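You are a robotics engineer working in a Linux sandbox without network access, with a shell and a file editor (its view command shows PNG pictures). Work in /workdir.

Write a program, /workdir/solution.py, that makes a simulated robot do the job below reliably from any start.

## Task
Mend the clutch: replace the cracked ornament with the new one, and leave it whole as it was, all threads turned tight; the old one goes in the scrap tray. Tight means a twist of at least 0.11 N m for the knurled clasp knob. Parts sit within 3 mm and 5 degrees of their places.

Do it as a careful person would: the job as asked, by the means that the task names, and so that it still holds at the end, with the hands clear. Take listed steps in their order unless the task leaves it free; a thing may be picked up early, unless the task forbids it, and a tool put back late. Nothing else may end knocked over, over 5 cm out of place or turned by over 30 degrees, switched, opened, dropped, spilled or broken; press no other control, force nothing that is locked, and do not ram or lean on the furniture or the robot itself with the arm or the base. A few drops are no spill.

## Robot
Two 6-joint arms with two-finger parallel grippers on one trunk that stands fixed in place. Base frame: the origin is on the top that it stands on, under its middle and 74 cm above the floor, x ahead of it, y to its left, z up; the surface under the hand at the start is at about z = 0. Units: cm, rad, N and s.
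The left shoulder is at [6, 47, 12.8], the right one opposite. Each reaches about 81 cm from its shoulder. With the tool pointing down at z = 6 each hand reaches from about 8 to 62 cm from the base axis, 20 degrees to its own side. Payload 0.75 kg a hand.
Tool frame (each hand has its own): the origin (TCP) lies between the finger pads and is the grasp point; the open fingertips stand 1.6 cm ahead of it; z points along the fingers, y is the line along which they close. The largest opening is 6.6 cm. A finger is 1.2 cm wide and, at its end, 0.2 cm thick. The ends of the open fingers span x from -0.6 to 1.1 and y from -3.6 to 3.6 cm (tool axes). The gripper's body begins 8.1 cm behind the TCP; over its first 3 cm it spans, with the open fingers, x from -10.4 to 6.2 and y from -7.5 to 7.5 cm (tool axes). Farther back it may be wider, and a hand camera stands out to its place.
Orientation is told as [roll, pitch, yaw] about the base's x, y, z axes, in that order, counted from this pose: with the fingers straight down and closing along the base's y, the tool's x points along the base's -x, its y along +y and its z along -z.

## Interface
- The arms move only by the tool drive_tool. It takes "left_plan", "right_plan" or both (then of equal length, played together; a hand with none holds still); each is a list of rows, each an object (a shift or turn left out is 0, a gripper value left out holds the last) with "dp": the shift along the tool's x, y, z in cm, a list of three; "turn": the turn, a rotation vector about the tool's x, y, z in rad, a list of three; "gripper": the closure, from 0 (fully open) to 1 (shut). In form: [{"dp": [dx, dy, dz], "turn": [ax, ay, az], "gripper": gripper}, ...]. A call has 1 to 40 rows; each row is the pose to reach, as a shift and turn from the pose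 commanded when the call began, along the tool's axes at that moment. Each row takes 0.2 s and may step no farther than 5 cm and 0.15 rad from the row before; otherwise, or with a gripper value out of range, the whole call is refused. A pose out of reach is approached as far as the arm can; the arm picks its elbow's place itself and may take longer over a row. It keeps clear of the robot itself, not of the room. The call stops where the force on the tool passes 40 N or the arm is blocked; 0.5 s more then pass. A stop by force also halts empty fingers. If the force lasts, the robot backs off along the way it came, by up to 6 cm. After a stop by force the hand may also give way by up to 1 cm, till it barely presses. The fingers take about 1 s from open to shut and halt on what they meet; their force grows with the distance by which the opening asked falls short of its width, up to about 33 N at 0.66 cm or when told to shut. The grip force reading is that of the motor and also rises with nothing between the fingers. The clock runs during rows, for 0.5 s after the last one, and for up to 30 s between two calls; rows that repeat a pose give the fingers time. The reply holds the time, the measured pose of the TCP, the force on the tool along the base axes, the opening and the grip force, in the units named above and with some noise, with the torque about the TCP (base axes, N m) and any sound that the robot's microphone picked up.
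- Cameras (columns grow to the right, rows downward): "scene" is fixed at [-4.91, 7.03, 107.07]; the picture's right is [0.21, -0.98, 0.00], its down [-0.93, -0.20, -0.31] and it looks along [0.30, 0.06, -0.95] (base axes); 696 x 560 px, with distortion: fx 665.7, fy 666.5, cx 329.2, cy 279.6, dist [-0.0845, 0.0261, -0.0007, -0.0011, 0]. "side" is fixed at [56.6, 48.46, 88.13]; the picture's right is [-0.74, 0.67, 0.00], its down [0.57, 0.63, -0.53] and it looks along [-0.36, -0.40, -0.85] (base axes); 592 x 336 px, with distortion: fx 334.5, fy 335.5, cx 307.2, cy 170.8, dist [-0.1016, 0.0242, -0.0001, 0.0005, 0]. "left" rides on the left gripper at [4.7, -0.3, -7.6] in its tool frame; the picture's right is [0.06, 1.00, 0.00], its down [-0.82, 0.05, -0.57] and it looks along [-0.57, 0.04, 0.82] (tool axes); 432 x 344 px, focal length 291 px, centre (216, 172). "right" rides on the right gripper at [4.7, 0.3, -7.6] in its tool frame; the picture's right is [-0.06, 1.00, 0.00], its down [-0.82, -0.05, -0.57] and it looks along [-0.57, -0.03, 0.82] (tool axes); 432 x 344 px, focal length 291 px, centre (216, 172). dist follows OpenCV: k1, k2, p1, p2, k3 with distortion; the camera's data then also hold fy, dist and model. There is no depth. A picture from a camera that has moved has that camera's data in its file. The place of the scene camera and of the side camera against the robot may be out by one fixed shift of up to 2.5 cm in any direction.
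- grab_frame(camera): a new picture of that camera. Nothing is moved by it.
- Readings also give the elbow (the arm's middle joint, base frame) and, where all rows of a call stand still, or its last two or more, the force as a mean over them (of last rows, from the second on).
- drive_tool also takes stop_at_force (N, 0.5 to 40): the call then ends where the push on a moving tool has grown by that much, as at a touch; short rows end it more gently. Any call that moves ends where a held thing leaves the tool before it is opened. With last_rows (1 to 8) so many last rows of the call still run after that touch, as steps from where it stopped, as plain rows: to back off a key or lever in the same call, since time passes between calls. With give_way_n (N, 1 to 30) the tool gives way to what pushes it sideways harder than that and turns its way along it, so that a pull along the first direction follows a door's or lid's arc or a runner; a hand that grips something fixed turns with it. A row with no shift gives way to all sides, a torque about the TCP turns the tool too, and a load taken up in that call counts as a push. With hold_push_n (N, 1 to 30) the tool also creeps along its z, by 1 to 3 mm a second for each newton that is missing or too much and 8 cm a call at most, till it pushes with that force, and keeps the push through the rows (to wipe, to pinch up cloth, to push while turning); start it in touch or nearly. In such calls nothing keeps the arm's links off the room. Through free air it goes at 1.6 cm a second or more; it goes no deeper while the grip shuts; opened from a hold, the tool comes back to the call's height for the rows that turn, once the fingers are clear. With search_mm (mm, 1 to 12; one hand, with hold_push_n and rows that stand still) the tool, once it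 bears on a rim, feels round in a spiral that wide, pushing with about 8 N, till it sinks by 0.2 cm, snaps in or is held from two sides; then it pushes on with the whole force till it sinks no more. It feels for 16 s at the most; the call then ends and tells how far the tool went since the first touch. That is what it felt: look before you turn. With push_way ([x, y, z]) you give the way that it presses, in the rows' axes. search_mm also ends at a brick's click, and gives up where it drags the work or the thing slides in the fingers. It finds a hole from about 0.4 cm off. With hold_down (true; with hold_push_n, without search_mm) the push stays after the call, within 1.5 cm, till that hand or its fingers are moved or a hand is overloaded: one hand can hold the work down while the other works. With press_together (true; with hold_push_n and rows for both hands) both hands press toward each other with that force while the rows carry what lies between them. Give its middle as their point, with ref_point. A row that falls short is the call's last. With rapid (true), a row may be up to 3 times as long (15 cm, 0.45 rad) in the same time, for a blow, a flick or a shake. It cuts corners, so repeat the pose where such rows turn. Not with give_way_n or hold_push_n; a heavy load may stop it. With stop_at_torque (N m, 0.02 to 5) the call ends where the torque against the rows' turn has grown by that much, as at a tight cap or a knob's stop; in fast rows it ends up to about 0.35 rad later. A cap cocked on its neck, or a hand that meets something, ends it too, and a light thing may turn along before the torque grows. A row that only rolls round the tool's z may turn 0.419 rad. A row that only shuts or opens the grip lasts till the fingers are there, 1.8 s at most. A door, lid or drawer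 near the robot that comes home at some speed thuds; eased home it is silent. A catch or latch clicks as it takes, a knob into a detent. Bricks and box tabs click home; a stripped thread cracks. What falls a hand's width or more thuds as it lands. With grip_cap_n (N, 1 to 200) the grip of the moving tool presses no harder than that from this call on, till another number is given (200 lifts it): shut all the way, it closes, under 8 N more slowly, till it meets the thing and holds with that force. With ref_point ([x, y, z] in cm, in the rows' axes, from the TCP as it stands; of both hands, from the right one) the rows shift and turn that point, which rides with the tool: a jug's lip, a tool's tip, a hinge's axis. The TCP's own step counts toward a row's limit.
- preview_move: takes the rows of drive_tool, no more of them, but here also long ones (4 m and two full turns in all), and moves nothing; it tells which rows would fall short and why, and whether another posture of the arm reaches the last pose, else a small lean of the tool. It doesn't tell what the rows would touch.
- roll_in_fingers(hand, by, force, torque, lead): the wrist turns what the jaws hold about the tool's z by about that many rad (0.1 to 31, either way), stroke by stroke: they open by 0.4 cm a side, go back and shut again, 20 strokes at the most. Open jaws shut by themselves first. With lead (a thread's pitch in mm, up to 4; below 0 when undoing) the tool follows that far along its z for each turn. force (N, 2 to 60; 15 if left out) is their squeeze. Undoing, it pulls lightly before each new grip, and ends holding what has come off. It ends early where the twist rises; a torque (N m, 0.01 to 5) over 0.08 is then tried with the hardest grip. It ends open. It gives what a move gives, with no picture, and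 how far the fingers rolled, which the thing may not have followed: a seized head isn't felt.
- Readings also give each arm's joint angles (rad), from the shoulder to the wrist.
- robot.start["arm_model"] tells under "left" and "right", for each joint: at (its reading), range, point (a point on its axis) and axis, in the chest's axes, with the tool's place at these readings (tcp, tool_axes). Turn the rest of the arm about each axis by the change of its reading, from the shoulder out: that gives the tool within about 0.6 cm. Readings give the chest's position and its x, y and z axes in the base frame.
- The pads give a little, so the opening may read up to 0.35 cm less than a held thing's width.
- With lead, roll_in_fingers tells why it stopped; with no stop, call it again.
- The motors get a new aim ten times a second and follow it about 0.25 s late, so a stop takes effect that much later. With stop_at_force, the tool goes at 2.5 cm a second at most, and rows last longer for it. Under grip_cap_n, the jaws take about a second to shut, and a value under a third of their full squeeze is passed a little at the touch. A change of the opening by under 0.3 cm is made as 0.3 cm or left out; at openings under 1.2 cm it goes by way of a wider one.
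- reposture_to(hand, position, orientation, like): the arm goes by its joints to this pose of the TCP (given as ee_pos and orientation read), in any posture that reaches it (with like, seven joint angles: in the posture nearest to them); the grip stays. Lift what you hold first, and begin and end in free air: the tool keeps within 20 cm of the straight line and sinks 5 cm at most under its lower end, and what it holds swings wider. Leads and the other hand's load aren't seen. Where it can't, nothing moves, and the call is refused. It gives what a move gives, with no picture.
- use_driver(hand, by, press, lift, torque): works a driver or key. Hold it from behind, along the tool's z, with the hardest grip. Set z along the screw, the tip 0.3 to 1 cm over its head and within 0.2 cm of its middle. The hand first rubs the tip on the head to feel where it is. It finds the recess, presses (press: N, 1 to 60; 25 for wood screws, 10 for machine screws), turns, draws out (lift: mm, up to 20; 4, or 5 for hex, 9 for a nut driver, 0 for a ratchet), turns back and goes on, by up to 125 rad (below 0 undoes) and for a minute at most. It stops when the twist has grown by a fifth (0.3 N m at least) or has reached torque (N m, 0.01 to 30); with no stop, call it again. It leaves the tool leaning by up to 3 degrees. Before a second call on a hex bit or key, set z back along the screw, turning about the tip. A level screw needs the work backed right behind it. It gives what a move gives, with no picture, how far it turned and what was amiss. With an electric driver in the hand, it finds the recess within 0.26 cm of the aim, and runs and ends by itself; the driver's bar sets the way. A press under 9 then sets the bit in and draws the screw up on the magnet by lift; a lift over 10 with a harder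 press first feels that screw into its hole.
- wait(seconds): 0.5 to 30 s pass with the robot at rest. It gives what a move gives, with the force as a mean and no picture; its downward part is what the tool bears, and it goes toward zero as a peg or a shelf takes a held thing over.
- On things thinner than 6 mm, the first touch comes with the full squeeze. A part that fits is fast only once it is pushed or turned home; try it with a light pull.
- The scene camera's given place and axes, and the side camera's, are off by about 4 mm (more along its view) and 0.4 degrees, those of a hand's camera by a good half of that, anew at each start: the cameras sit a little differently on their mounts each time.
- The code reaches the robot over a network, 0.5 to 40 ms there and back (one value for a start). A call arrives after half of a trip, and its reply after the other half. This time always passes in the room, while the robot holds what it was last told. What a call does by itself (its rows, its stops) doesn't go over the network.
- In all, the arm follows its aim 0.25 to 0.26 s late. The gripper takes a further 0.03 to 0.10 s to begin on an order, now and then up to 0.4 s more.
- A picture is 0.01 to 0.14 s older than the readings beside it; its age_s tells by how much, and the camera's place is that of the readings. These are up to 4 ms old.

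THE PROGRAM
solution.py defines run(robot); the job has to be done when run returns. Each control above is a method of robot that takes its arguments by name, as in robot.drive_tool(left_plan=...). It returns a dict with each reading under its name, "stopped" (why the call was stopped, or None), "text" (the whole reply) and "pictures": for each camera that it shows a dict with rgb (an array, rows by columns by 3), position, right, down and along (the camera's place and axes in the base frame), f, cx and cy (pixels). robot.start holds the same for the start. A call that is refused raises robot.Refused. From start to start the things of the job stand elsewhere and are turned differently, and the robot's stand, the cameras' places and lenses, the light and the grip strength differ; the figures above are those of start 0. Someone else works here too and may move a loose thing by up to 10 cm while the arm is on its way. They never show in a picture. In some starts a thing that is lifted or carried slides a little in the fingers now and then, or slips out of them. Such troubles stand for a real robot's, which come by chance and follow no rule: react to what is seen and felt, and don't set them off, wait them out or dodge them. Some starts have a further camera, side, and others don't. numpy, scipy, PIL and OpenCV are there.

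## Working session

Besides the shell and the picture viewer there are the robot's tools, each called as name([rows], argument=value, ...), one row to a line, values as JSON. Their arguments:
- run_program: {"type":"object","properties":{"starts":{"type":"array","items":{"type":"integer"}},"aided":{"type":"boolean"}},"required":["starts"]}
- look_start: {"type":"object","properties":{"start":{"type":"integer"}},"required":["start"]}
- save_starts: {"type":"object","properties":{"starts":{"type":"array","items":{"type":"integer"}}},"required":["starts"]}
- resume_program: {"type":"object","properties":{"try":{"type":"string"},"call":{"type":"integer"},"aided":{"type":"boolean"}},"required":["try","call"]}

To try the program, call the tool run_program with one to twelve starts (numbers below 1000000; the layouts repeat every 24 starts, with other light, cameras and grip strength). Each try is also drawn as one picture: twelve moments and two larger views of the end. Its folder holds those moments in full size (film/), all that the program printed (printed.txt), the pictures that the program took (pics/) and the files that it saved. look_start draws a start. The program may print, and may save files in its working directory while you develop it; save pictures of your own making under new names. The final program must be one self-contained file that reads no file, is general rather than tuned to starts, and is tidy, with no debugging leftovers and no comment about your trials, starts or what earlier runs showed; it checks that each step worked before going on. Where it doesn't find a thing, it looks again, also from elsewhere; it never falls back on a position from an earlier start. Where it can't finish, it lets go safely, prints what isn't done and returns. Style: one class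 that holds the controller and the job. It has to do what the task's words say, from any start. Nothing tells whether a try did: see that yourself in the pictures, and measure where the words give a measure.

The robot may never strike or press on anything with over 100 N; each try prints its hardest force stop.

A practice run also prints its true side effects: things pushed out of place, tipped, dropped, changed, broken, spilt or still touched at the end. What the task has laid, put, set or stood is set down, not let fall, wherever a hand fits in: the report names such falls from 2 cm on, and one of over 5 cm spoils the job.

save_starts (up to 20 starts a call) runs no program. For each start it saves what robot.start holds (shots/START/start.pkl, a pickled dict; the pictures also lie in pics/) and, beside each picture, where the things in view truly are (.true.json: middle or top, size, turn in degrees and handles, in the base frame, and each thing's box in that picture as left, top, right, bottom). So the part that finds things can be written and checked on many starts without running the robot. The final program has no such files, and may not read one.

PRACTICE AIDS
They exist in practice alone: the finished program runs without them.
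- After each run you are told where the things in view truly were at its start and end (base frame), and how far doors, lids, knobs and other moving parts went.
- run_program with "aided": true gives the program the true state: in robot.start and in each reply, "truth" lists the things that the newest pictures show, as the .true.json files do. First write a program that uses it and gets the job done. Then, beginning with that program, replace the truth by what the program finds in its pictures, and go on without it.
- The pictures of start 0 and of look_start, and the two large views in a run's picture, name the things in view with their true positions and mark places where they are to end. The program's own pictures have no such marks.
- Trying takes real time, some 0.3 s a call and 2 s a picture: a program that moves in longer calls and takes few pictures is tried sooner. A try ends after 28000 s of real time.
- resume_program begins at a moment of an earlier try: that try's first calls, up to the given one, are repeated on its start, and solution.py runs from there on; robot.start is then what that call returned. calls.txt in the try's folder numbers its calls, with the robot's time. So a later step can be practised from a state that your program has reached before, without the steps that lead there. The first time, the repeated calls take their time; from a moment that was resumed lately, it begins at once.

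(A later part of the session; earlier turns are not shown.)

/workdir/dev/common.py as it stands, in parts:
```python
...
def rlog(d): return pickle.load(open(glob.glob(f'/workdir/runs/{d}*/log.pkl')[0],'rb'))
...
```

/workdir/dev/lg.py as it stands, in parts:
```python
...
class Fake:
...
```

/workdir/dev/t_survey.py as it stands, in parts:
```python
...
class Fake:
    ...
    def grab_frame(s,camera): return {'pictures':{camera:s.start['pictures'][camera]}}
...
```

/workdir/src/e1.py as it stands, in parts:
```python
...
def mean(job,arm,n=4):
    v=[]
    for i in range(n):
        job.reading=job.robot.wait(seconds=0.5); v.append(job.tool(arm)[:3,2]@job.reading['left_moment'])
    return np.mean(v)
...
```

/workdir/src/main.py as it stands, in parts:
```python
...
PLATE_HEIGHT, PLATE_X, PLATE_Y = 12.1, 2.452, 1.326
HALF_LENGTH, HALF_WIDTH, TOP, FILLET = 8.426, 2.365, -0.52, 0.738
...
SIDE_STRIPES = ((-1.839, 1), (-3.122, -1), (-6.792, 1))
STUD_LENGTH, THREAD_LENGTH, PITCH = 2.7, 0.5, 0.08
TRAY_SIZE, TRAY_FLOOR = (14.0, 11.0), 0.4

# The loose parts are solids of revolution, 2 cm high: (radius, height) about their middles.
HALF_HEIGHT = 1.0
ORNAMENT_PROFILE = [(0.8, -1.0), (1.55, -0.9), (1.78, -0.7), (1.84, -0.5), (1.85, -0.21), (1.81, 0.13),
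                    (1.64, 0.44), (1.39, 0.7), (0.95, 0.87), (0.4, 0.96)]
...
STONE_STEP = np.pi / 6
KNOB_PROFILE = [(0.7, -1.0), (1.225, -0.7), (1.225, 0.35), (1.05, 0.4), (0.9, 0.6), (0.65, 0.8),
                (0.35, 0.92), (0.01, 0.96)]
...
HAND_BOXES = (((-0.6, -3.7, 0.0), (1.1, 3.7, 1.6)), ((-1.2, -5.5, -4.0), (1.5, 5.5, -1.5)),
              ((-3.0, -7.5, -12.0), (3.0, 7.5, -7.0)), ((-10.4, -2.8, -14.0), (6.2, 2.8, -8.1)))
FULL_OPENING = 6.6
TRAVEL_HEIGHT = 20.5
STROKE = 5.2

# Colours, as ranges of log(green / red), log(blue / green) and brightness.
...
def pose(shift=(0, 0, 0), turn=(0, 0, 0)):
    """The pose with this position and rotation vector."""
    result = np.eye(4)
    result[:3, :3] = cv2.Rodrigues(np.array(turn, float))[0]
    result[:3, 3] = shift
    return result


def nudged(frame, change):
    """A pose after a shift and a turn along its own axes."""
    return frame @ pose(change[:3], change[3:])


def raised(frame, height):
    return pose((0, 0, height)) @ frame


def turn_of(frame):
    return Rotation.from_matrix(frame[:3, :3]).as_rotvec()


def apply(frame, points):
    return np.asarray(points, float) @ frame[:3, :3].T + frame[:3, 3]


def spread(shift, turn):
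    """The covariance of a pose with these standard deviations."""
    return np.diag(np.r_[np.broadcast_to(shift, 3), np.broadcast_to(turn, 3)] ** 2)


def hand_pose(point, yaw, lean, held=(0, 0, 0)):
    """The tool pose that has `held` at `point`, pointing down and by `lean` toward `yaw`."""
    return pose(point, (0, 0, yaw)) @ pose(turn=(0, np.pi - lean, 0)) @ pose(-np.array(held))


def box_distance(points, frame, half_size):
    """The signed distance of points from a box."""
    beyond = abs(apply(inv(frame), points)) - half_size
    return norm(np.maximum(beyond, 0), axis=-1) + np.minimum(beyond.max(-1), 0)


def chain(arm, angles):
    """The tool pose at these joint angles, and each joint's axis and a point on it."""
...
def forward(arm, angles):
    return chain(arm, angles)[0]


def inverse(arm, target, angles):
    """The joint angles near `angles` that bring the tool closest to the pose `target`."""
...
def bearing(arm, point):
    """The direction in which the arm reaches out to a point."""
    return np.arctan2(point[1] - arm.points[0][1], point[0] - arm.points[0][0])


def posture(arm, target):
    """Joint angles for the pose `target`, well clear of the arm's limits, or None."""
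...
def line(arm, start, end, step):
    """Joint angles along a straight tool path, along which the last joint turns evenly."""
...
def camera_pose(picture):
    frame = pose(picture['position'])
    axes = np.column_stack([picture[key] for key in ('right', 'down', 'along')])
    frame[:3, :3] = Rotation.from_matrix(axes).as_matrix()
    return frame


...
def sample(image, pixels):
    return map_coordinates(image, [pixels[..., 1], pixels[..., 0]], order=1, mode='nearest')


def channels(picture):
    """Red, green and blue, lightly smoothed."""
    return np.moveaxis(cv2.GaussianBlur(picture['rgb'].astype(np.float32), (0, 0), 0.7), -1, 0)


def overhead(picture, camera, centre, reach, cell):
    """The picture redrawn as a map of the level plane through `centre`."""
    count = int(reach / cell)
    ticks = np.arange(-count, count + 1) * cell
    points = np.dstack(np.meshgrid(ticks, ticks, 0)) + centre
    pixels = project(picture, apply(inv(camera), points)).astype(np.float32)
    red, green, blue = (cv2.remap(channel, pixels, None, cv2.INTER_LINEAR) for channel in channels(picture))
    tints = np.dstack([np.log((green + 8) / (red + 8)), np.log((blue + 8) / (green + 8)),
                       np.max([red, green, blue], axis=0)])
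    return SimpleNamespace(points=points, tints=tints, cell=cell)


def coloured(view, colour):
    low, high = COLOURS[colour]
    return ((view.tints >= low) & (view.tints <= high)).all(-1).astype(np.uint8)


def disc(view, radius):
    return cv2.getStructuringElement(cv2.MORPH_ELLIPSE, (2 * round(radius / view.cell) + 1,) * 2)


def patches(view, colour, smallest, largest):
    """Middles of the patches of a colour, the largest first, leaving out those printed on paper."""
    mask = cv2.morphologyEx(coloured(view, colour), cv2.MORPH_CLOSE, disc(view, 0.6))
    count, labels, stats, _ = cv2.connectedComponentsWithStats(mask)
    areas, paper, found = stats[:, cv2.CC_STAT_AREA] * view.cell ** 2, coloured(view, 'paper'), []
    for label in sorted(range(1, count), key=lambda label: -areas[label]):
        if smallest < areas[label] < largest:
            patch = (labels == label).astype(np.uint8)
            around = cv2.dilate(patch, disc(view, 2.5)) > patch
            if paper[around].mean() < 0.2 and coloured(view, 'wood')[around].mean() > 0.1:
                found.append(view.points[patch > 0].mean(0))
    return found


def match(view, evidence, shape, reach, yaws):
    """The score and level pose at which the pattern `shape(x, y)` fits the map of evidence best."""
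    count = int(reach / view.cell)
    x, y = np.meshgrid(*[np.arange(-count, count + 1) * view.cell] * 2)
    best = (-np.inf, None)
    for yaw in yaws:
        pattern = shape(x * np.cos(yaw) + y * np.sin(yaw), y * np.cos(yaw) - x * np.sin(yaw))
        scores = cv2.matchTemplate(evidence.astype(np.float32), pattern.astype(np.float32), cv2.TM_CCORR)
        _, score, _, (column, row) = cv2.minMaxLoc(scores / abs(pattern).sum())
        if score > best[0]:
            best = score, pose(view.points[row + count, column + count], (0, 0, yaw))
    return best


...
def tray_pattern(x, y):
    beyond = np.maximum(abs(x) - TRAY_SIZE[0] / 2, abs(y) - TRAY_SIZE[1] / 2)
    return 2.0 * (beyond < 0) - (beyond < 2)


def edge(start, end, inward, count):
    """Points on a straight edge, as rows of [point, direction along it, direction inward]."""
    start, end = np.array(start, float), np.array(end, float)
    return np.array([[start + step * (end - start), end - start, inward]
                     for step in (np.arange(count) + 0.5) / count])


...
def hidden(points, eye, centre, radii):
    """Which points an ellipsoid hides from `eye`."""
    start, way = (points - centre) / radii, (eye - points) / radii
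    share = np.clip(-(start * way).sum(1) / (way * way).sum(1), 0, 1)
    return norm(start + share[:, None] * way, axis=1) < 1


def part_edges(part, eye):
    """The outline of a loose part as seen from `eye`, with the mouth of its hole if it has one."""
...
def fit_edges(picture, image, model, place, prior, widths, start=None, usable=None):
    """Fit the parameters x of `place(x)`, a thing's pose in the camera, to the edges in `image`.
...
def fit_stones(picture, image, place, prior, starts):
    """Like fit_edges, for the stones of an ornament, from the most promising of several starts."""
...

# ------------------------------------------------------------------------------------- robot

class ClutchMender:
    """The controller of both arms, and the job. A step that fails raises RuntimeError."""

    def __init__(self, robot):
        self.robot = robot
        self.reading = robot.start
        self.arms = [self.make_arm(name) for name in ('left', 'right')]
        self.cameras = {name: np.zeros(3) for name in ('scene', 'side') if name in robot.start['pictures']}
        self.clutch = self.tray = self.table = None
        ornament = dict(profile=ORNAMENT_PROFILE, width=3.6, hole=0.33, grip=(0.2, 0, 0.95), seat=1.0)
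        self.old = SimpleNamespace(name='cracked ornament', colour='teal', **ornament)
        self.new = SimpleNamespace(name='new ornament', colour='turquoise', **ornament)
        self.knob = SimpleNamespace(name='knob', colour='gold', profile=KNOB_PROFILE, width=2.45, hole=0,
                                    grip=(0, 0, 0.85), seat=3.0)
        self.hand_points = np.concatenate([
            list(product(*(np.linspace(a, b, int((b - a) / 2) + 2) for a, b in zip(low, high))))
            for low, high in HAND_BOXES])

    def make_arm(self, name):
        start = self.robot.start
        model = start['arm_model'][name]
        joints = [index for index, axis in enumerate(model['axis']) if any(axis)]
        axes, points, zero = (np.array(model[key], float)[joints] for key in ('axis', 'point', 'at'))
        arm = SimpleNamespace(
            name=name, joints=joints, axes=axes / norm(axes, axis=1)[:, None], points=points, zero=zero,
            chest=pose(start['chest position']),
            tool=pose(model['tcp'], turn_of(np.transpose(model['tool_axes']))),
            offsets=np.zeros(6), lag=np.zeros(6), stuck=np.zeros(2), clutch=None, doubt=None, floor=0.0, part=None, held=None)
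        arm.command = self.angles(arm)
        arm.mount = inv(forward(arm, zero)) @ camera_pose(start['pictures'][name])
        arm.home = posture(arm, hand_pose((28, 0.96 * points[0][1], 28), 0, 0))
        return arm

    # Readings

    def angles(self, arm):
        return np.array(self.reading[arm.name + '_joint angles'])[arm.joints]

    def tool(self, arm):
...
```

View /workdir/dev/g0.png

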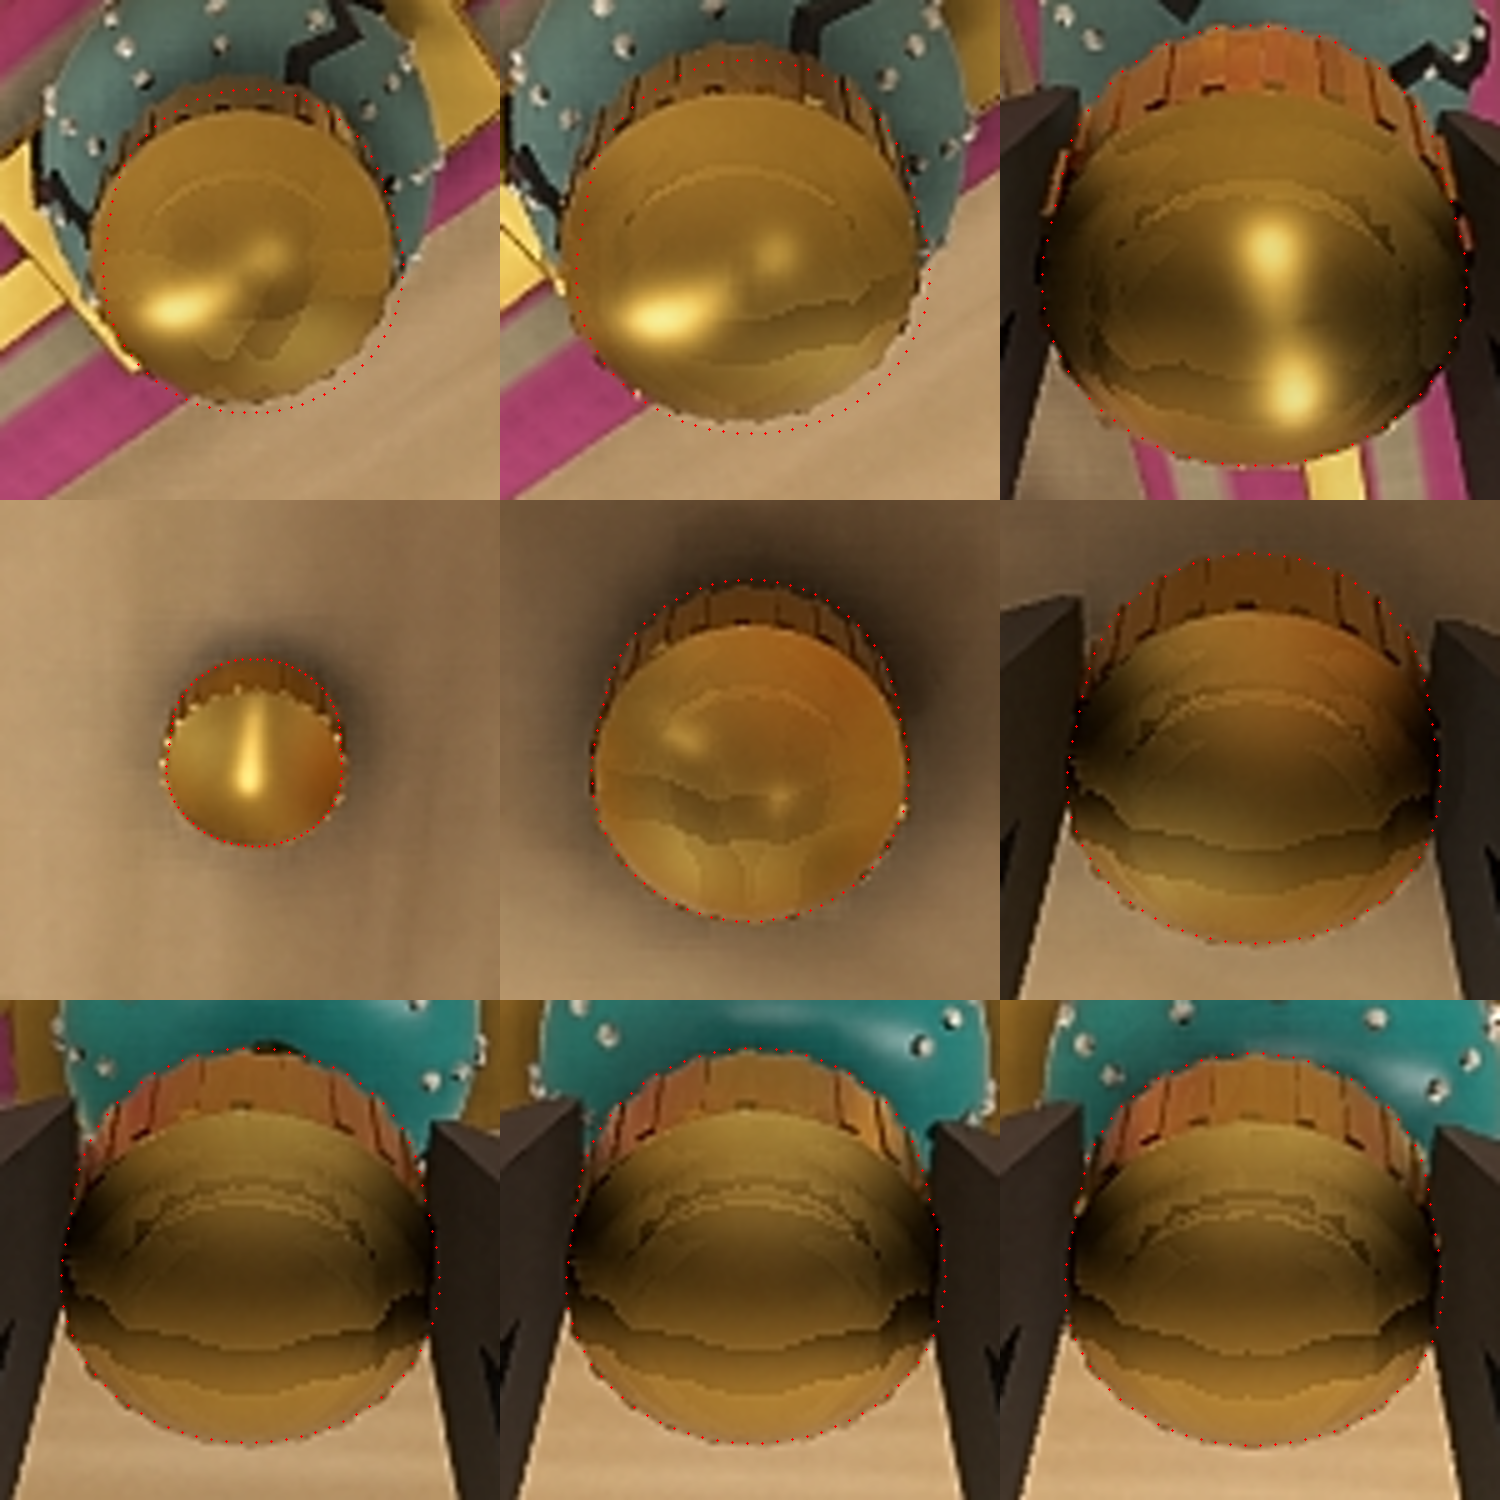

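```bash
cd /workdir/dev; cat > c1.py <<'E'
from lg import *
L=[e for e in rlog('011_start0') if e[0]!='state']; j=ClutchMender(Fake(L[0][2])); arm=j.arms[0]
cmd=arm.command.copy(); q0=None
for n,(name,k,r) in enumerate(L):
    if name!='drive_tool' or 'left_plan' not in k: continue
    o=forward(arm,cmd); c0=cmd
    for row in k['left_plan']: cmd=inverse(arm,o@pose(row.get('dp',(0,0,0)),row.get('turn',(0,0,0))),cmd)
    j.reading=r; q=j.angles(arm)
    if 175<=n<=225 or 261<=n<=291: print(n,'dcmd',np.round(1000*(cmd-c0)).astype(int),'dq',np.round(1000*(q-q0)).astype(int),'lag',np.round(1000*(cmd-q)).astype(int),r['left_ee_pos'],r['left_contact_force'])
    q0=q
E
python3 c1.py
```

```text
175 dcmd [ -3   2   8  -1 -10   3] dq [ -2  -2   8   0 -10  -4] lag [-12 -17  -1  10   0  -5] [18.63, 8.94, 18.38] [1.4, -7.2, 0.8]
176 dcmd [  0   2   8  -1 -10   3] dq [-1  0 11 -1 -9  0] lag [-11 -16  -4  11  -1  -2] [18.67, 9.05, 18.06] [0.2, -7.7, 1.0]
177 dcmd [ 1  0  0  0 -4  0] dq [0 0 0 0 0 0] lag [-10 -16  -4  11  -5  -2] [18.68, 9.04, 18.07] [-0.8, -3.9, -0.3]
178 dcmd [ 2  0  0  0 -5  0] dq [ 0  0  0  0 -5  0] lag [ -8 -16  -4  11  -5  -3] [18.68, 8.94, 18.1] [0.4, -5.9, -0.6]
179 dcmd [ 2  2  8 -1 -9  3] dq [  0   0   5   0 -11   0] lag [ -5 -14  -1  10  -3   0] [18.69, 8.85, 17.99] [1.0, -4.0, 1.3]
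180 dcmd [ 2  2  8 -1 -4  3] dq [ 0  0 10  0 -8  4] lag [ -4 -12  -3   9   1  -1] [18.66, 8.91, 17.67] [0.8, -4.8, 1.9]
181 dcmd [ 1  1  6 -1 -5  2] dq [ 0  0  7  0 -7  3] lag [ -3 -11  -4   9   3  -2] [18.63, 8.99, 17.42] [0.9, -6.2, 1.6]
183 dcmd [ 3  0  0  0 -1  0] dq [ 1  0  0 -6  7  4] lag [ -1 -11  -4  15  -5  -6] [18.66, 9.12, 17.45] [1.3, 0.1, 0.0]
184 dcmd [ 4  0  0  0 -7  0] dq [ 2  0  0  0 -9  0] lag [  1 -11  -4  15  -3  -6] [18.59, 8.92, 17.47] [1.8, -3.8, 0.8]
185 dcmd [2 0 0 0 2 0] dq [0 0 0 0 0 0] lag [  3 -11  -4  15   0  -6] [18.59, 8.91, 17.47] [1.0, -2.3, 0.9]
186 dcmd [3 0 0 0 3 0] dq [4 0 0 0 7 0] lag [  2 -11  -4  15  -4  -6] [18.4, 8.97, 17.46] [0.4, 0.3, -0.4]
187 dcmd [-2  0  0  0 -5  0] dq [0 0 0 0 0 0] lag [  1 -11  -4  15  -9  -6] [18.4, 8.97, 17.46] [0.2, 2.2, -2.9]
188 dcmd [-3  0  0  0 -6  0] dq [  1   0   0   0 -12   0] lag [ -3 -11  -4  15  -3  -6] [18.44, 8.75, 17.5] [0.3, -2.3, 1.2]
189 dcmd [-4  0  0  0  7  0] dq [0 0 0 0 7 0] lag [ -7 -11  -4  15  -2  -6] [18.42, 8.88, 17.47] [-0.6, -0.1, -1.0]
190 dcmd [-4  0  0  0  0  0] dq [-1 -2  0  0  0  0] lag [-10  -9  -4  15  -2  -6] [18.47, 8.92, 17.47] [0.1, -3.2, 0.2]
191 dcmd [-3  1  4  0 -5  1] dq [-4  0  2  0 -6  0] lag [-9 -8 -2 14 -1 -5] [18.56, 8.89, 17.45] [-0.3, -4.0, 1.5]
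192 dcmd [ 2  1  4  0 -1  1] dq [ 0  0  5  0 -1  0] lag [-7 -7 -4 14 -1 -3] [18.55, 8.94, 17.33] [-0.5, -2.2, 0.8]
193 dcmd [ 3  0  0  0 -3  0] dq [0 0 0 0 3 1] lag [-4 -7 -3 14 -7 -4] [18.56, 8.99, 17.32] [0.2, -1.8, 0.8]
194 dcmd [ 3  0  0  0 -5  0] dq [ 0  0  0  0 -3  0] lag [-2 -7 -3 14 -9 -4] [18.58, 8.96, 17.31] [0.3, -1.4, -0.3]
195 dcmd [ 3  0  0  0 -2  0] dq [ 0  0  0  0 -4  0] lag [ 1 -7 -3 14 -6 -4] [18.55, 8.89, 17.31] [1.0, -1.8, 0.8]
196 dcmd [3 0 0 0 2 0] dq [2 0 0 0 0 0] lag [ 2 -7 -3 14 -4 -4] [18.48, 8.86, 17.32] [0.9, -2.3, 0.2]
197 dcmd [0 0 0 0 3 0] dq [0 0 0 0 0 0] lag [ 2 -7 -3 14 -1 -4] [18.47, 8.87, 17.31] [1.7, -4.2, 2.1]
198 dcmd [-1  0  0  0  3  0] dq [0 0 0 0 4 0] lag [ 1 -7 -3 14 -2 -4] [18.46, 8.96, 17.29] [0.8, -0.3, -0.9]
199 dcmd [-1  1  4  0 -6  1] dq [0 0 0 0 0 0] lag [ 0 -6  0 14 -8 -3] [18.46, 8.93, 17.29] [0.6, 0.3, 0.5]
200 dcmd [-1  1  4  0 -7  1] dq [ 0  0  2  0 -7  2] lag [ 0 -5  2 13 -8 -4] [18.48, 8.84, 17.23] [0.3, -0.8, 2.1]
201 dcmd [-1  1  4  0 -2  1] dq [ 0  0  5  0 -6  2] lag [-1 -4  1 13 -4 -4] [18.44, 8.86, 17.11] [0.6, -2.2, 2.8]
202 dcmd [-1  0  0  0  3  0] dq [0 0 0 0 0 0] lag [-2 -4  1 13 -2 -4] [18.44, 8.86, 17.09] [0.7, -2.0, 1.2]
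203 dcmd [-1  0  0  0  4  0] dq [0 0 4 0 2 0] lag [-3 -4 -3 13  0 -4] [18.44, 9.0, 16.99] [0.4, 0.9, 0.4]
204 dcmd [-2  0  0  0 -5  0] dq [0 0 0 0 2 0] lag [-5 -4 -3 13 -7 -4] [18.43, 9.02, 16.98] [-0.7, 1.0, 0.5]
205 dcmd [-2  0  0  0 -7  0] dq [ 0  0  0  0 -9  0] lag [-7 -4 -3 13 -4 -4] [18.46, 8.85, 16.98] [-0.4, -1.0, 1.6]
206 dcmd [-2  0  0  0  2  0] dq [ 0  0  2  0 -2  0] lag [-8 -4 -5 13  0 -4] [18.5, 8.86, 16.96] [-0.7, -3.8, 2.2]
207 dcmd [-2  0  0  0  2  0] dq [-2  0  0  0  0  0] lag [-8 -4 -5 13  2 -4] [18.54, 8.91, 16.94] [-0.4, -0.7, 1.6]
208 dcmd [1 0 0 0 3 0] dq [0 0 0 0 0 0] lag [-7 -4 -5 13  5 -4] [18.55, 8.91, 16.94] [-0.2, -0.7, 1.2]
209 dcmd [2 0 0 0 3 0] dq [0 0 0 2 7 0] lag [-5 -4 -5 11  1 -4] [18.52, 9.03, 16.93] [-0.1, 1.6, -0.4]
210 dcmd [  0   1   4   0 -10   1] dq [ 0  0  0  0 -1  0] lag [-5 -3 -1 10 -8 -3] [18.52, 8.98, 16.93] [-0.2, -1.0, 0.4]
211 dcmd [ 0  1  4  0 -9  1] dq [  0   2   5   0 -13   0] lag [-5 -4 -2 10 -4 -1] [18.52, 8.87, 16.78] [0.1, -1.6, 2.6]
212 dcmd [0 0 0 0 2 0] dq [ 0  0  3  0 -3  0] lag [-5 -4 -5 10  1 -1] [18.53, 8.88, 16.68] [0.5, -3.1, 1.6]
214 dcmd [-2  2  7 -1 -6  3] dq [-2  2  0  0  0  0] lag [-5 -4  2  9 -5  1] [18.52, 8.91, 16.57] [0.0, 1.3, 0.9]
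215 dcmd [ 1  2  7 -1 -4  3] dq [ 0  0 11  0 -7  3] lag [-4 -2 -1  8 -2  1] [18.51, 9.0, 16.29] [-0.5, -1.8, 2.0]
216 dcmd [  1   2   7  -1 -13   3] dq [  0   3   3   0 -10   4] lag [-2 -2  3  7 -5  0] [18.5, 8.92, 16.02] [0.1, -1.6, 3.5]
217 dcmd [ 1  2  7 -1 -6  3] dq [ 0  0 11 -3 -9  2] lag [-1  0 -1  9 -2  1] [18.54, 9.02, 15.75] [-0.2, -1.0, 2.7]
218 dcmd [  2   2   7  -1 -11   3] dq [ 2  4  3 -4 -5  5] lag [-1 -1  3 12 -8 -1] [18.52, 8.97, 15.53] [0.1, -1.6, 1.7]
219 dcmd [ 1  3  7 -1 -9  3] dq [ 0  1  6  0 -7  3] lag [  0   0   4  11 -10  -2] [18.5, 8.97, 15.31] [0.4, -0.4, 2.6]
220 dcmd [  2   3   7  -1 -10   3] dq [  2   6   6  -3 -11   6] lag [  0  -3   5  13 -10  -5] [18.53, 8.92, 14.89] [0.5, 0.4, 1.3]
221 dcmd [ 0  3  7 -1 -6  3] dq [ 0  1  7  0 -9  1] lag [ 0 -2  5 12 -7 -3] [18.5, 8.92, 14.62] [0.1, -0.1, 1.6]
222 dcmd [-1  3  7 -1 -7  3] dq [ 0  2  4 -2 -5  4] lag [-1 -1  8 13 -9 -4] [18.51, 8.95, 14.48] [-0.5, -1.7, 7.5]
223 dcmd [ 1  3  7 -1 -7  3] dq [ 2 -5  7 -4 -9  3] lag [-2  7  8 16 -7 -4] [18.5, 8.95, 14.48] [0.3, -1.1, 10.1]
224 dcmd [ 0  3  7 -1 -7  3] dq [ 0  0  0 -3  0  2] lag [ -2  10  15  18 -14  -3] [18.49, 8.95, 14.48] [-1.0, 0.0, 15.1]
225 dcmd [  0  -6 -15   2  19  -6] dq [1 0 0 0 0 0] lag [-3  4  0 20  5 -9] [18.49, 8.95, 14.48] [0.3, 0.3, 4.1]
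261 dcmd [-4  1  9  0 -7  0] dq [ 0  0  0 -4 -6  0] lag [ -7 -20   1  11  -4  -5] [18.69, 8.89, 18.44] [1.9, -8.1, 1.0]
262 dcmd [-1  1  9  0 -1  0] dq [-2 -2  6  0  0 -4] lag [ -6 -16   3  11  -4  -1] [18.77, 9.07, 18.3] [0.0, -2.1, -2.1]
263 dcmd [ 1  1  8  0 -7  0] dq [ 0  0  6  0 -6  0] lag [ -4 -15   6  11  -5  -1] [18.75, 9.12, 18.08] [1.9, -4.9, 1.2]
264 dcmd [ 2  1  8  0 -9  0] dq [ 0  0  9  0 -8  0] lag [ -2 -14   5  11  -6   0] [18.73, 9.15, 17.83] [1.2, -4.0, 1.3]
265 dcmd [  2   1   8   0 -11   0] dq [ 0  0  5  0 -9  0] lag [  0 -13   9  11  -8   0] [18.75, 9.11, 17.67] [2.4, -3.7, 2.0]
266 dcmd [ 2  1  8  0 -8  0] dq [ 0  0 13  0 -9  4] lag [  3 -11   4  10  -8  -3] [18.75, 9.23, 17.31] [1.8, -4.4, 0.7]
267 dcmd [ 2  0  0  0 -5  0] dq [ 5  0  0 -5 -5  0] lag [  0 -11   4  15  -8  -3] [18.59, 9.08, 17.31] [0.7, -0.2, -0.3]
269 dcmd [-2  0  0  0  0  0] dq [ 0  0  0  2 -2  0] lag [ -2 -11   4  13  -6  -3] [18.58, 9.04, 17.31] [0.6, -1.5, 0.1]
270 dcmd [-4  0  0  0  2  0] dq [0 0 0 0 0 1] lag [ -6 -11   4  13  -4  -4] [18.58, 9.03, 17.3] [1.8, -3.8, 1.0]
271 dcmd [-4  0  0  0  3  0] dq [0 0 1 0 2 0] lag [-10 -11   3  13  -3  -4] [18.56, 9.09, 17.3] [-0.4, -1.9, -0.5]
272 dcmd [-4  0  0  0 -1  0] dq [-5  0  0  0  0  0] lag [ -9 -11   3  13  -5  -4] [18.73, 9.17, 17.29] [-1.0, -0.9, -0.5]
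273 dcmd [ 2  0  0  0 -2  0] dq [ 0  0  0  0  0 -1] lag [ -7 -11   3  13  -7  -3] [18.74, 9.17, 17.29] [-0.5, 0.2, -0.2]
274 dcmd [ 3  0  0  0 -2  0] dq [ 0  0  0  0 -2  1] lag [ -4 -11   3  13  -7  -4] [18.75, 9.12, 17.28] [1.7, -2.7, 0.9]
275 dcmd [3 0 0 0 1 0] dq [0 0 0 0 0 0] lag [ -1 -11   3  13  -7  -4] [18.75, 9.12, 17.28] [0.9, -2.6, 0.8]
276 dcmd [3 0 0 0 1 0] dq [0 0 0 0 0 0] lag [  2 -11   3  13  -6  -4] [18.75, 9.12, 17.28] [0.8, -0.6, 0.0]
277 dcmd [ 3  1  4  0 -4  0] dq [ 2  0  0  0 -2  0] lag [  3 -10   7  13  -7  -4] [18.73, 9.11, 17.26] [1.5, -1.5, 0.2]
278 dcmd [ 0  1  4  0 -2  0] dq [ 0  0  4  0 -3  0] lag [  3 -10   7  13  -7  -4] [18.71, 9.09, 17.19] [0.8, -2.5, 1.0]
279 dcmd [ 0  1  4  0 -4  0] dq [ 0  0  5  0 -4  0] lag [ 3 -9  6 13 -7 -4] [18.69, 9.18, 16.98] [2.3, -5.0, 6.3]
280 dcmd [ 0  1  4  0 -6  0] dq [0 0 2 0 0 0] lag [  3  -8   8  13 -13  -4] [18.69, 9.18, 16.98] [1.3, -3.8, 6.0]
281 dcmd [  0   1   4   0 -10   0] dq [  0  -5   5   0 -12   0] lag [  3  -2   7  13 -10  -3] [18.69, 9.15, 16.99] [0.9, -2.3, 8.2]
282 dcmd [ 0  1  4  0 -3  0] dq [ 0  0  2  0 -2  0] lag [  3  -1   9  13 -12  -3] [18.69, 9.13, 16.99] [0.6, -2.4, 8.7]
283 dcmd [ 0  1  4  0 -4  0] dq [ 0 -6  7  0 -8  0] lag [ 3  5  6 13 -7 -3] [18.69, 9.13, 16.99] [0.5, -1.7, 11.3]
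284 dcmd [  0  -3 -15   0  18  -1] dq [0 0 0 0 3 0] lag [ 3  2 -9 13  8 -4] [18.66, 9.18, 16.99] [-0.7, 2.7, -0.8]
286 dcmd [  0   2   8   0 -10   0] dq [ 0  0  0  1 -2  0] lag [ 3  4 -1 12  0 -3] [18.63, 9.17, 16.99] [0.7, -0.2, 2.9]
287 dcmd [-1  2  8  0 -8  0] dq [ 0  4  3 -1 -7  0] lag [ 2  2  4 13 -1 -3] [18.67, 9.12, 16.8] [0.4, -1.9, 9.5]
288 dcmd [0 0 0 0 6 0] dq [0 0 0 0 2 0] lag [ 2  2  4 13  3 -3] [18.67, 9.12, 16.8] [0.3, 2.3, 3.5]
289 dcmd [ 0  2  8  0 -6  0] dq [ 0  0  0  0 -2  0] lag [ 3  4 12 13 -2 -3] [18.67, 9.12, 16.8] [0.9, -3.0, 10.4]
290 dcmd [ 0  2  8  0 -4  0] dq [ 0 -4  4  0 -3  0] lag [ 3  9 16 13 -3 -2] [18.66, 9.13, 16.79] [1.9, -4.2, 12.2]
291 dcmd [  0  -3 -17   0  21  -1] dq [2 0 0 0 5 2] lag [ 1  6 -2 13 13 -5] [18.63, 9.24, 16.79] [1.1, 0.3, 2.4]
```

```bash
cd /workdir; cp src/main.py src/main_v2.py; python3 - <<'E'
s=open('src/main.py').read()
head=s[:s.index("# ------------------------------------------------------------------------------------- robot")]
head=head.replace("STUD_LENGTH, THREAD_LENGTH, PITCH = 2.7, 0.5, 0.08\nTRAY_SIZE, TRAY_FLOOR = (14.0, 11.0), 0.4",
"STUD_LENGTH, THREAD_LENGTH, PITCH = 2.7, 0.5, 0.08\nTHREAD_ANGLE = 2 * np.pi * THREAD_LENGTH / PITCH\nTIGHT, AMPLY_TIGHT = 0.15, 0.22\nTRAY_HALF, TRAY_FLOOR, TRAY_RIM = (7.0, 5.5), 0.4, 2.5")
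head=head.replace("np.maximum(abs(x) - TRAY_SIZE[0] / 2, abs(y) - TRAY_SIZE[1] / 2)","np.maximum(abs(x) - TRAY_HALF[0], abs(y) - TRAY_HALF[1])")
head=head.replace("STROKE = 5.2\n","WRIST_ROLL = 2.6\nLEANS = (0, 0.15, 0.3, 0.45, 0.6, -0.3)\n")
old=head[head.index("def patches("):head.index("def match(")]
head=head.replace(old,'''def patches(view, part):
    """Middles of the patches that may be a part, the largest first, but for those printed on paper."""
    mask = cv2.morphologyEx(coloured(view, part.colour), cv2.MORPH_CLOSE, disc(view, 0.6))
    count, labels, stats, _ = cv2.connectedComponentsWithStats(mask)
    sizes, found = stats[:, cv2.CC_STAT_AREA] * (view.cell / part.width) ** 2, []
    paper, ground = coloured(view, 'paper'), coloured(view, 'wood') | coloured(view, 'red')
    for label in sorted(range(1, count), key=lambda label: -sizes[label]):
        if 0.3 < sizes[label] < 1.6:
            patch = (labels == label).astype(np.uint8)
            around = cv2.dilate(patch, disc(view, 2.5)) > patch
            if paper[around].mean() < 0.2 and ground[around].mean() > 0.3:
                found.append(view.points[patch > 0].mean(0))
    return found


''')
head=head.replace('''def edge(start, end, inward, count):''','''def clutch_on(view, yaws=np.arange(0, 2 * np.pi, np.pi / 36), least=0.45):
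    """The clutch's pose on a map at the height of its top, or None."""
    evidence = (2.0 * coloured(view, 'pink') - 1) * (view.tints[..., 2] > 70)
    score, frame = match(view, evidence, clutch_pattern, 10, yaws)
    return raised(frame, -TOP) if score > least else None


def tray_on(view):
    """The pose of the tray's floor on a map at half its height, or None."""
    evidence = 1.0 * coloured(view, 'red') - coloured(view, 'wood')
    score, frame = match(view, evidence, tray_pattern, 11, np.arange(0, np.pi, np.pi / 24))
    return raised(frame, TRAY_FLOOR - TRAY_RIM / 2) if score > 0.4 else None


def edge(start, end, inward, count):''')
body='''# ------------------------------------------------------------------------------------- robot

class ClutchMender:
    """The controller of both arms, and the job. A step that fails raises RuntimeError."""

    def __init__(self, robot):
        self.robot = robot
        self.reading = robot.start
        self.arms = [self.make_arm(name) for name in ('left', 'right')]
        self.cameras = [name for name in ('scene', 'side') if name in robot.start['pictures']]
        self.skew = np.zeros(3)
        self.clutch = self.tray = self.table = None
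        ornament = dict(profile=ORNAMENT_PROFILE, width=3.6, hole=0.33, grip=(0.2, 0, 0.95), seat=1.0, place=None)
        self.old = SimpleNamespace(name='cracked ornament', colour='teal', **ornament)
        self.new = SimpleNamespace(name='new ornament', colour='turquoise', **ornament)
        self.knob = SimpleNamespace(name='knob', colour='gold', profile=KNOB_PROFILE, width=2.45, hole=0,
                                    grip=(0.1, 0, 0.85), seat=3.0, place=None)
        self.undone = 0.0
        self.hand_points = np.concatenate([
            list(product(*(np.linspace(a, b, int((b - a) / 2) + 2) for a, b in zip(low, high))))
            for low, high in HAND_BOXES])

    def make_arm(self, name):
        start = self.robot.start
        model = start['arm_model'][name]
        joints = [index for index, axis in enumerate(model['axis']) if any(axis)]
        axes, points, zero = (np.array(model[key], float)[joints] for key in ('axis', 'point', 'at'))
        arm = SimpleNamespace(
            name=name, joints=joints, axes=axes / norm(axes, axis=1)[:, None], points=points, zero=zero,
            chest=pose(start['chest position']),
            tool=pose(model['tcp'], turn_of(np.transpose(model['tool_axes']))),
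            offsets=np.zeros(6), lag=np.zeros(6), stuck=np.zeros(2), clutch=None, doubt=None, floor=0.0,
            part=None, held=None, gripped=None)
        arm.command = self.angles(arm)
        arm.mount = inv(forward(arm, zero)) @ camera_pose(start['pictures'][name])
        arm.home = posture(arm, hand_pose((28, 0.96 * points[0][1], 28), 0, 0))
        return arm

    # Readings

    def angles(self, arm):
        return np.array(self.reading[arm.name + '_joint angles'])[arm.joints]

    def tool(self, arm):
        """Where the tool truly is, as far as the calibration tells."""
        return forward(arm, self.angles(arm) + arm.offsets)

    def opening(self, arm):
        return self.reading[arm.name + '_opening']

    def twist(self, arm):
        """The torque against tightening, the wrist's own friction included."""
        return -self.tool(arm)[:3, 2] @ self.reading[arm.name + '_moment']

    def grab(self, camera):
        return self.robot.grab_frame(camera=camera)['pictures'][camera]

    def holds(self, arm, part):
        return abs(self.opening(arm) - part.width) < 0.5 and self.reading[arm.name + '_grasp_force'] > 3

    def foot(self, arm):
        """The middle of the held part's underside, in the clutch's frame."""
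        return apply(inv(arm.clutch) @ self.tool(arm) @ arm.held, (0, 0, -HALF_HEIGHT))

    # Moving

    def drive(self, arm, rows, **options):
        """Play rows; tells whether they ran to their end."""
        try:
            self.reading = self.robot.drive_tool(**{arm.name + '_plan': rows}, **options)
        except self.robot.Refused as refusal:
            raise RuntimeError(f'a move was refused: {refusal}') from refusal
        if self.reading['stopped']:
            arm.command = self.angles(arm)
        if arm.part and not self.holds(arm, arm.part):
            part, arm.part = arm.part, None
            part.place = (self.tool(arm) @ arm.held)[:3, 3] * (1, 1, 0)
            raise RuntimeError(f'the {part.name} slipped out of the fingers')
        return not self.reading['stopped']

    def follow(self, arm, command, step=3.0):
        """Take the commanded pose in a straight line to that of these joint angles."""
        path = line(arm, arm.command, command, step)
        for first in range(0, len(path), 20):
            origin = inv(forward(arm, arm.command))
            frames = [origin @ forward(arm, angles) for angles in path[first:first + 20]]
            arm.command = path[first:first + 20][-1]
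            rows = [{'dp': frame[:3, 3].tolist(), 'turn': turn_of(frame).tolist()} for frame in frames]
            if not self.drive(arm, rows + rows[-1:] * (len(rows) > 2)):
                raise RuntimeError(f'the {arm.name} arm was stopped: {self.reading["stopped"]}')

    def move(self, arm, goal, step=3.0):
        """Go to true joint angles, allowing for the sag that was last met."""
        self.follow(arm, goal - arm.offsets + arm.lag, step)

    def shift(self, arm, rise):
        """Move the commanded pose truly up or down."""
        angles = self.angles(arm) + arm.offsets
        self.follow(arm, arm.command + inverse(arm, raised(self.tool(arm), rise), angles) - angles, 1.0)

    def settle(self, arm, target, tolerance=0.18):
        """Go to a nearby pose, and work off what sag and friction leave of the way."""
        goal = inverse(arm, target, self.angles(arm) + arm.offsets)
        self.move(arm, goal, 1.5)
        stuck = np.zeros(6, bool)
        for _ in range(8):
            miss = inv(target) @ self.tool(arm)
            if norm(miss[:3, 3]) < tolerance and norm(turn_of(miss)[:2]) < tolerance / 15:
                return
            before = self.angles(arm)
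            error = goal - arm.offsets - before
            arm.lag = np.clip(arm.lag + error + stuck * np.clip(error, -0.003, 0.003), -0.08, 0.08)
            self.move(arm, goal)
            stuck = abs(self.angles(arm) - before) < 0.001
        if norm((self.tool(arm) - target)[:3, 3]) > 1:
            raise RuntimeError(f'the {arm.name} arm does not get to its place')

    def steer(self, arm, point, target, rise=0.0):
        """Move up or down a little, and a point of the tool toward the z axis of `target`.

        Only the waist and the wrist steer: they have the least friction, and the other joints
        stay ready to go on as they came.
        """
        fine, before = [0, 4], self.angles(arm)
        frame, axes, points = chain(arm, before + arm.offsets)
        slope = np.cross(axes[fine], apply(frame, point) - points[fine]) @ target[:3, :2]
        error = -solve(slope.T, apply(inv(target) @ frame, point)[:2])
        change = inverse(arm, raised(frame, rise), before + arm.offsets) - before - arm.offsets
        change[fine] += 0.8 * error + arm.stuck * np.clip(error / 2, -0.002, 0.002)
        self.follow(arm, arm.command + change)
        arm.stuck = abs(self.angles(arm) - before)[fine] < 0.001

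    def centre(self, arm, point, target, tolerance):
        """Bring a point of the tool onto the z axis of `target`."""
        for count in range(12):
            if norm(apply(inv(target) @ self.tool(arm), point)[:2]) < tolerance * (1 + count / 10):
                break
            self.steer(arm, point, target)

    def slide(self, arm, point, target, height, tolerance=0.12, step=0.3):
        """Run a point of the tool along the z axis of `target` up or down to a height above it.

        Ends early where it comes to bear on something; tells whether it got to the height.
        """
        def level():
            return apply(inv(target) @ self.tool(arm), point)[2]

        way = np.sign(height - level())
        pressed, slack = 0.0, 1.6
        while way * (height - level()) > 0.06:
            if pressed >= slack:
                self.shift(arm, -way * pressed)
                return False
            before = level()
            stride = min(step, max(way * (height - before), 0.12))
            if pressed > 0.25 and slack < 1:
                self.shift(arm, way * stride)
            else:
                self.steer(arm, point, target, way * stride)
            gone = way * (level() - before)
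            if gone > 0.5 * stride:
                pressed, slack = 0.0, 0.55 if way < 0 else slack
                self.centre(arm, point, target, tolerance)
            else:
                pressed += stride - gone
        return True

    def roll(self, arm, angle, step=0.4, **options):
        """Roll the last joint to an angle, a lower one to tighten. Tells whether it got there."""
        turn = arm.command[5] - angle
        count = int(abs(turn) / step) + 1
        arm.command = np.r_[arm.command[:5], angle]
        return self.drive(arm, [{'turn': [0, 0, turn * row / count]} for row in range(1, count + 1)], **options)

    def open_to(self, arm, width):
        arm.part = None
        self.drive(arm, [{'gripper': max(0.0, 1 - width / FULL_OPENING)}])

    def grasp(self, arm, part, frame):
        """Shut the fingers on a part that has this pose."""
        arm.held = arm.gripped = inv(self.tool(arm)) @ frame
        self.drive(arm, [{'gripper': 1.0}])
        if not self.holds(arm, part):
            raise RuntimeError(f'the fingers did not get hold of the {part.name}')
        arm.part = part

    # Planning

    def clearance(self, arm, angles):
        """The least distance of the hand and the forearm from what stands on the table."""
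        frame, _, joints = chain(arm, angles)
        hand = apply(frame, self.hand_points)
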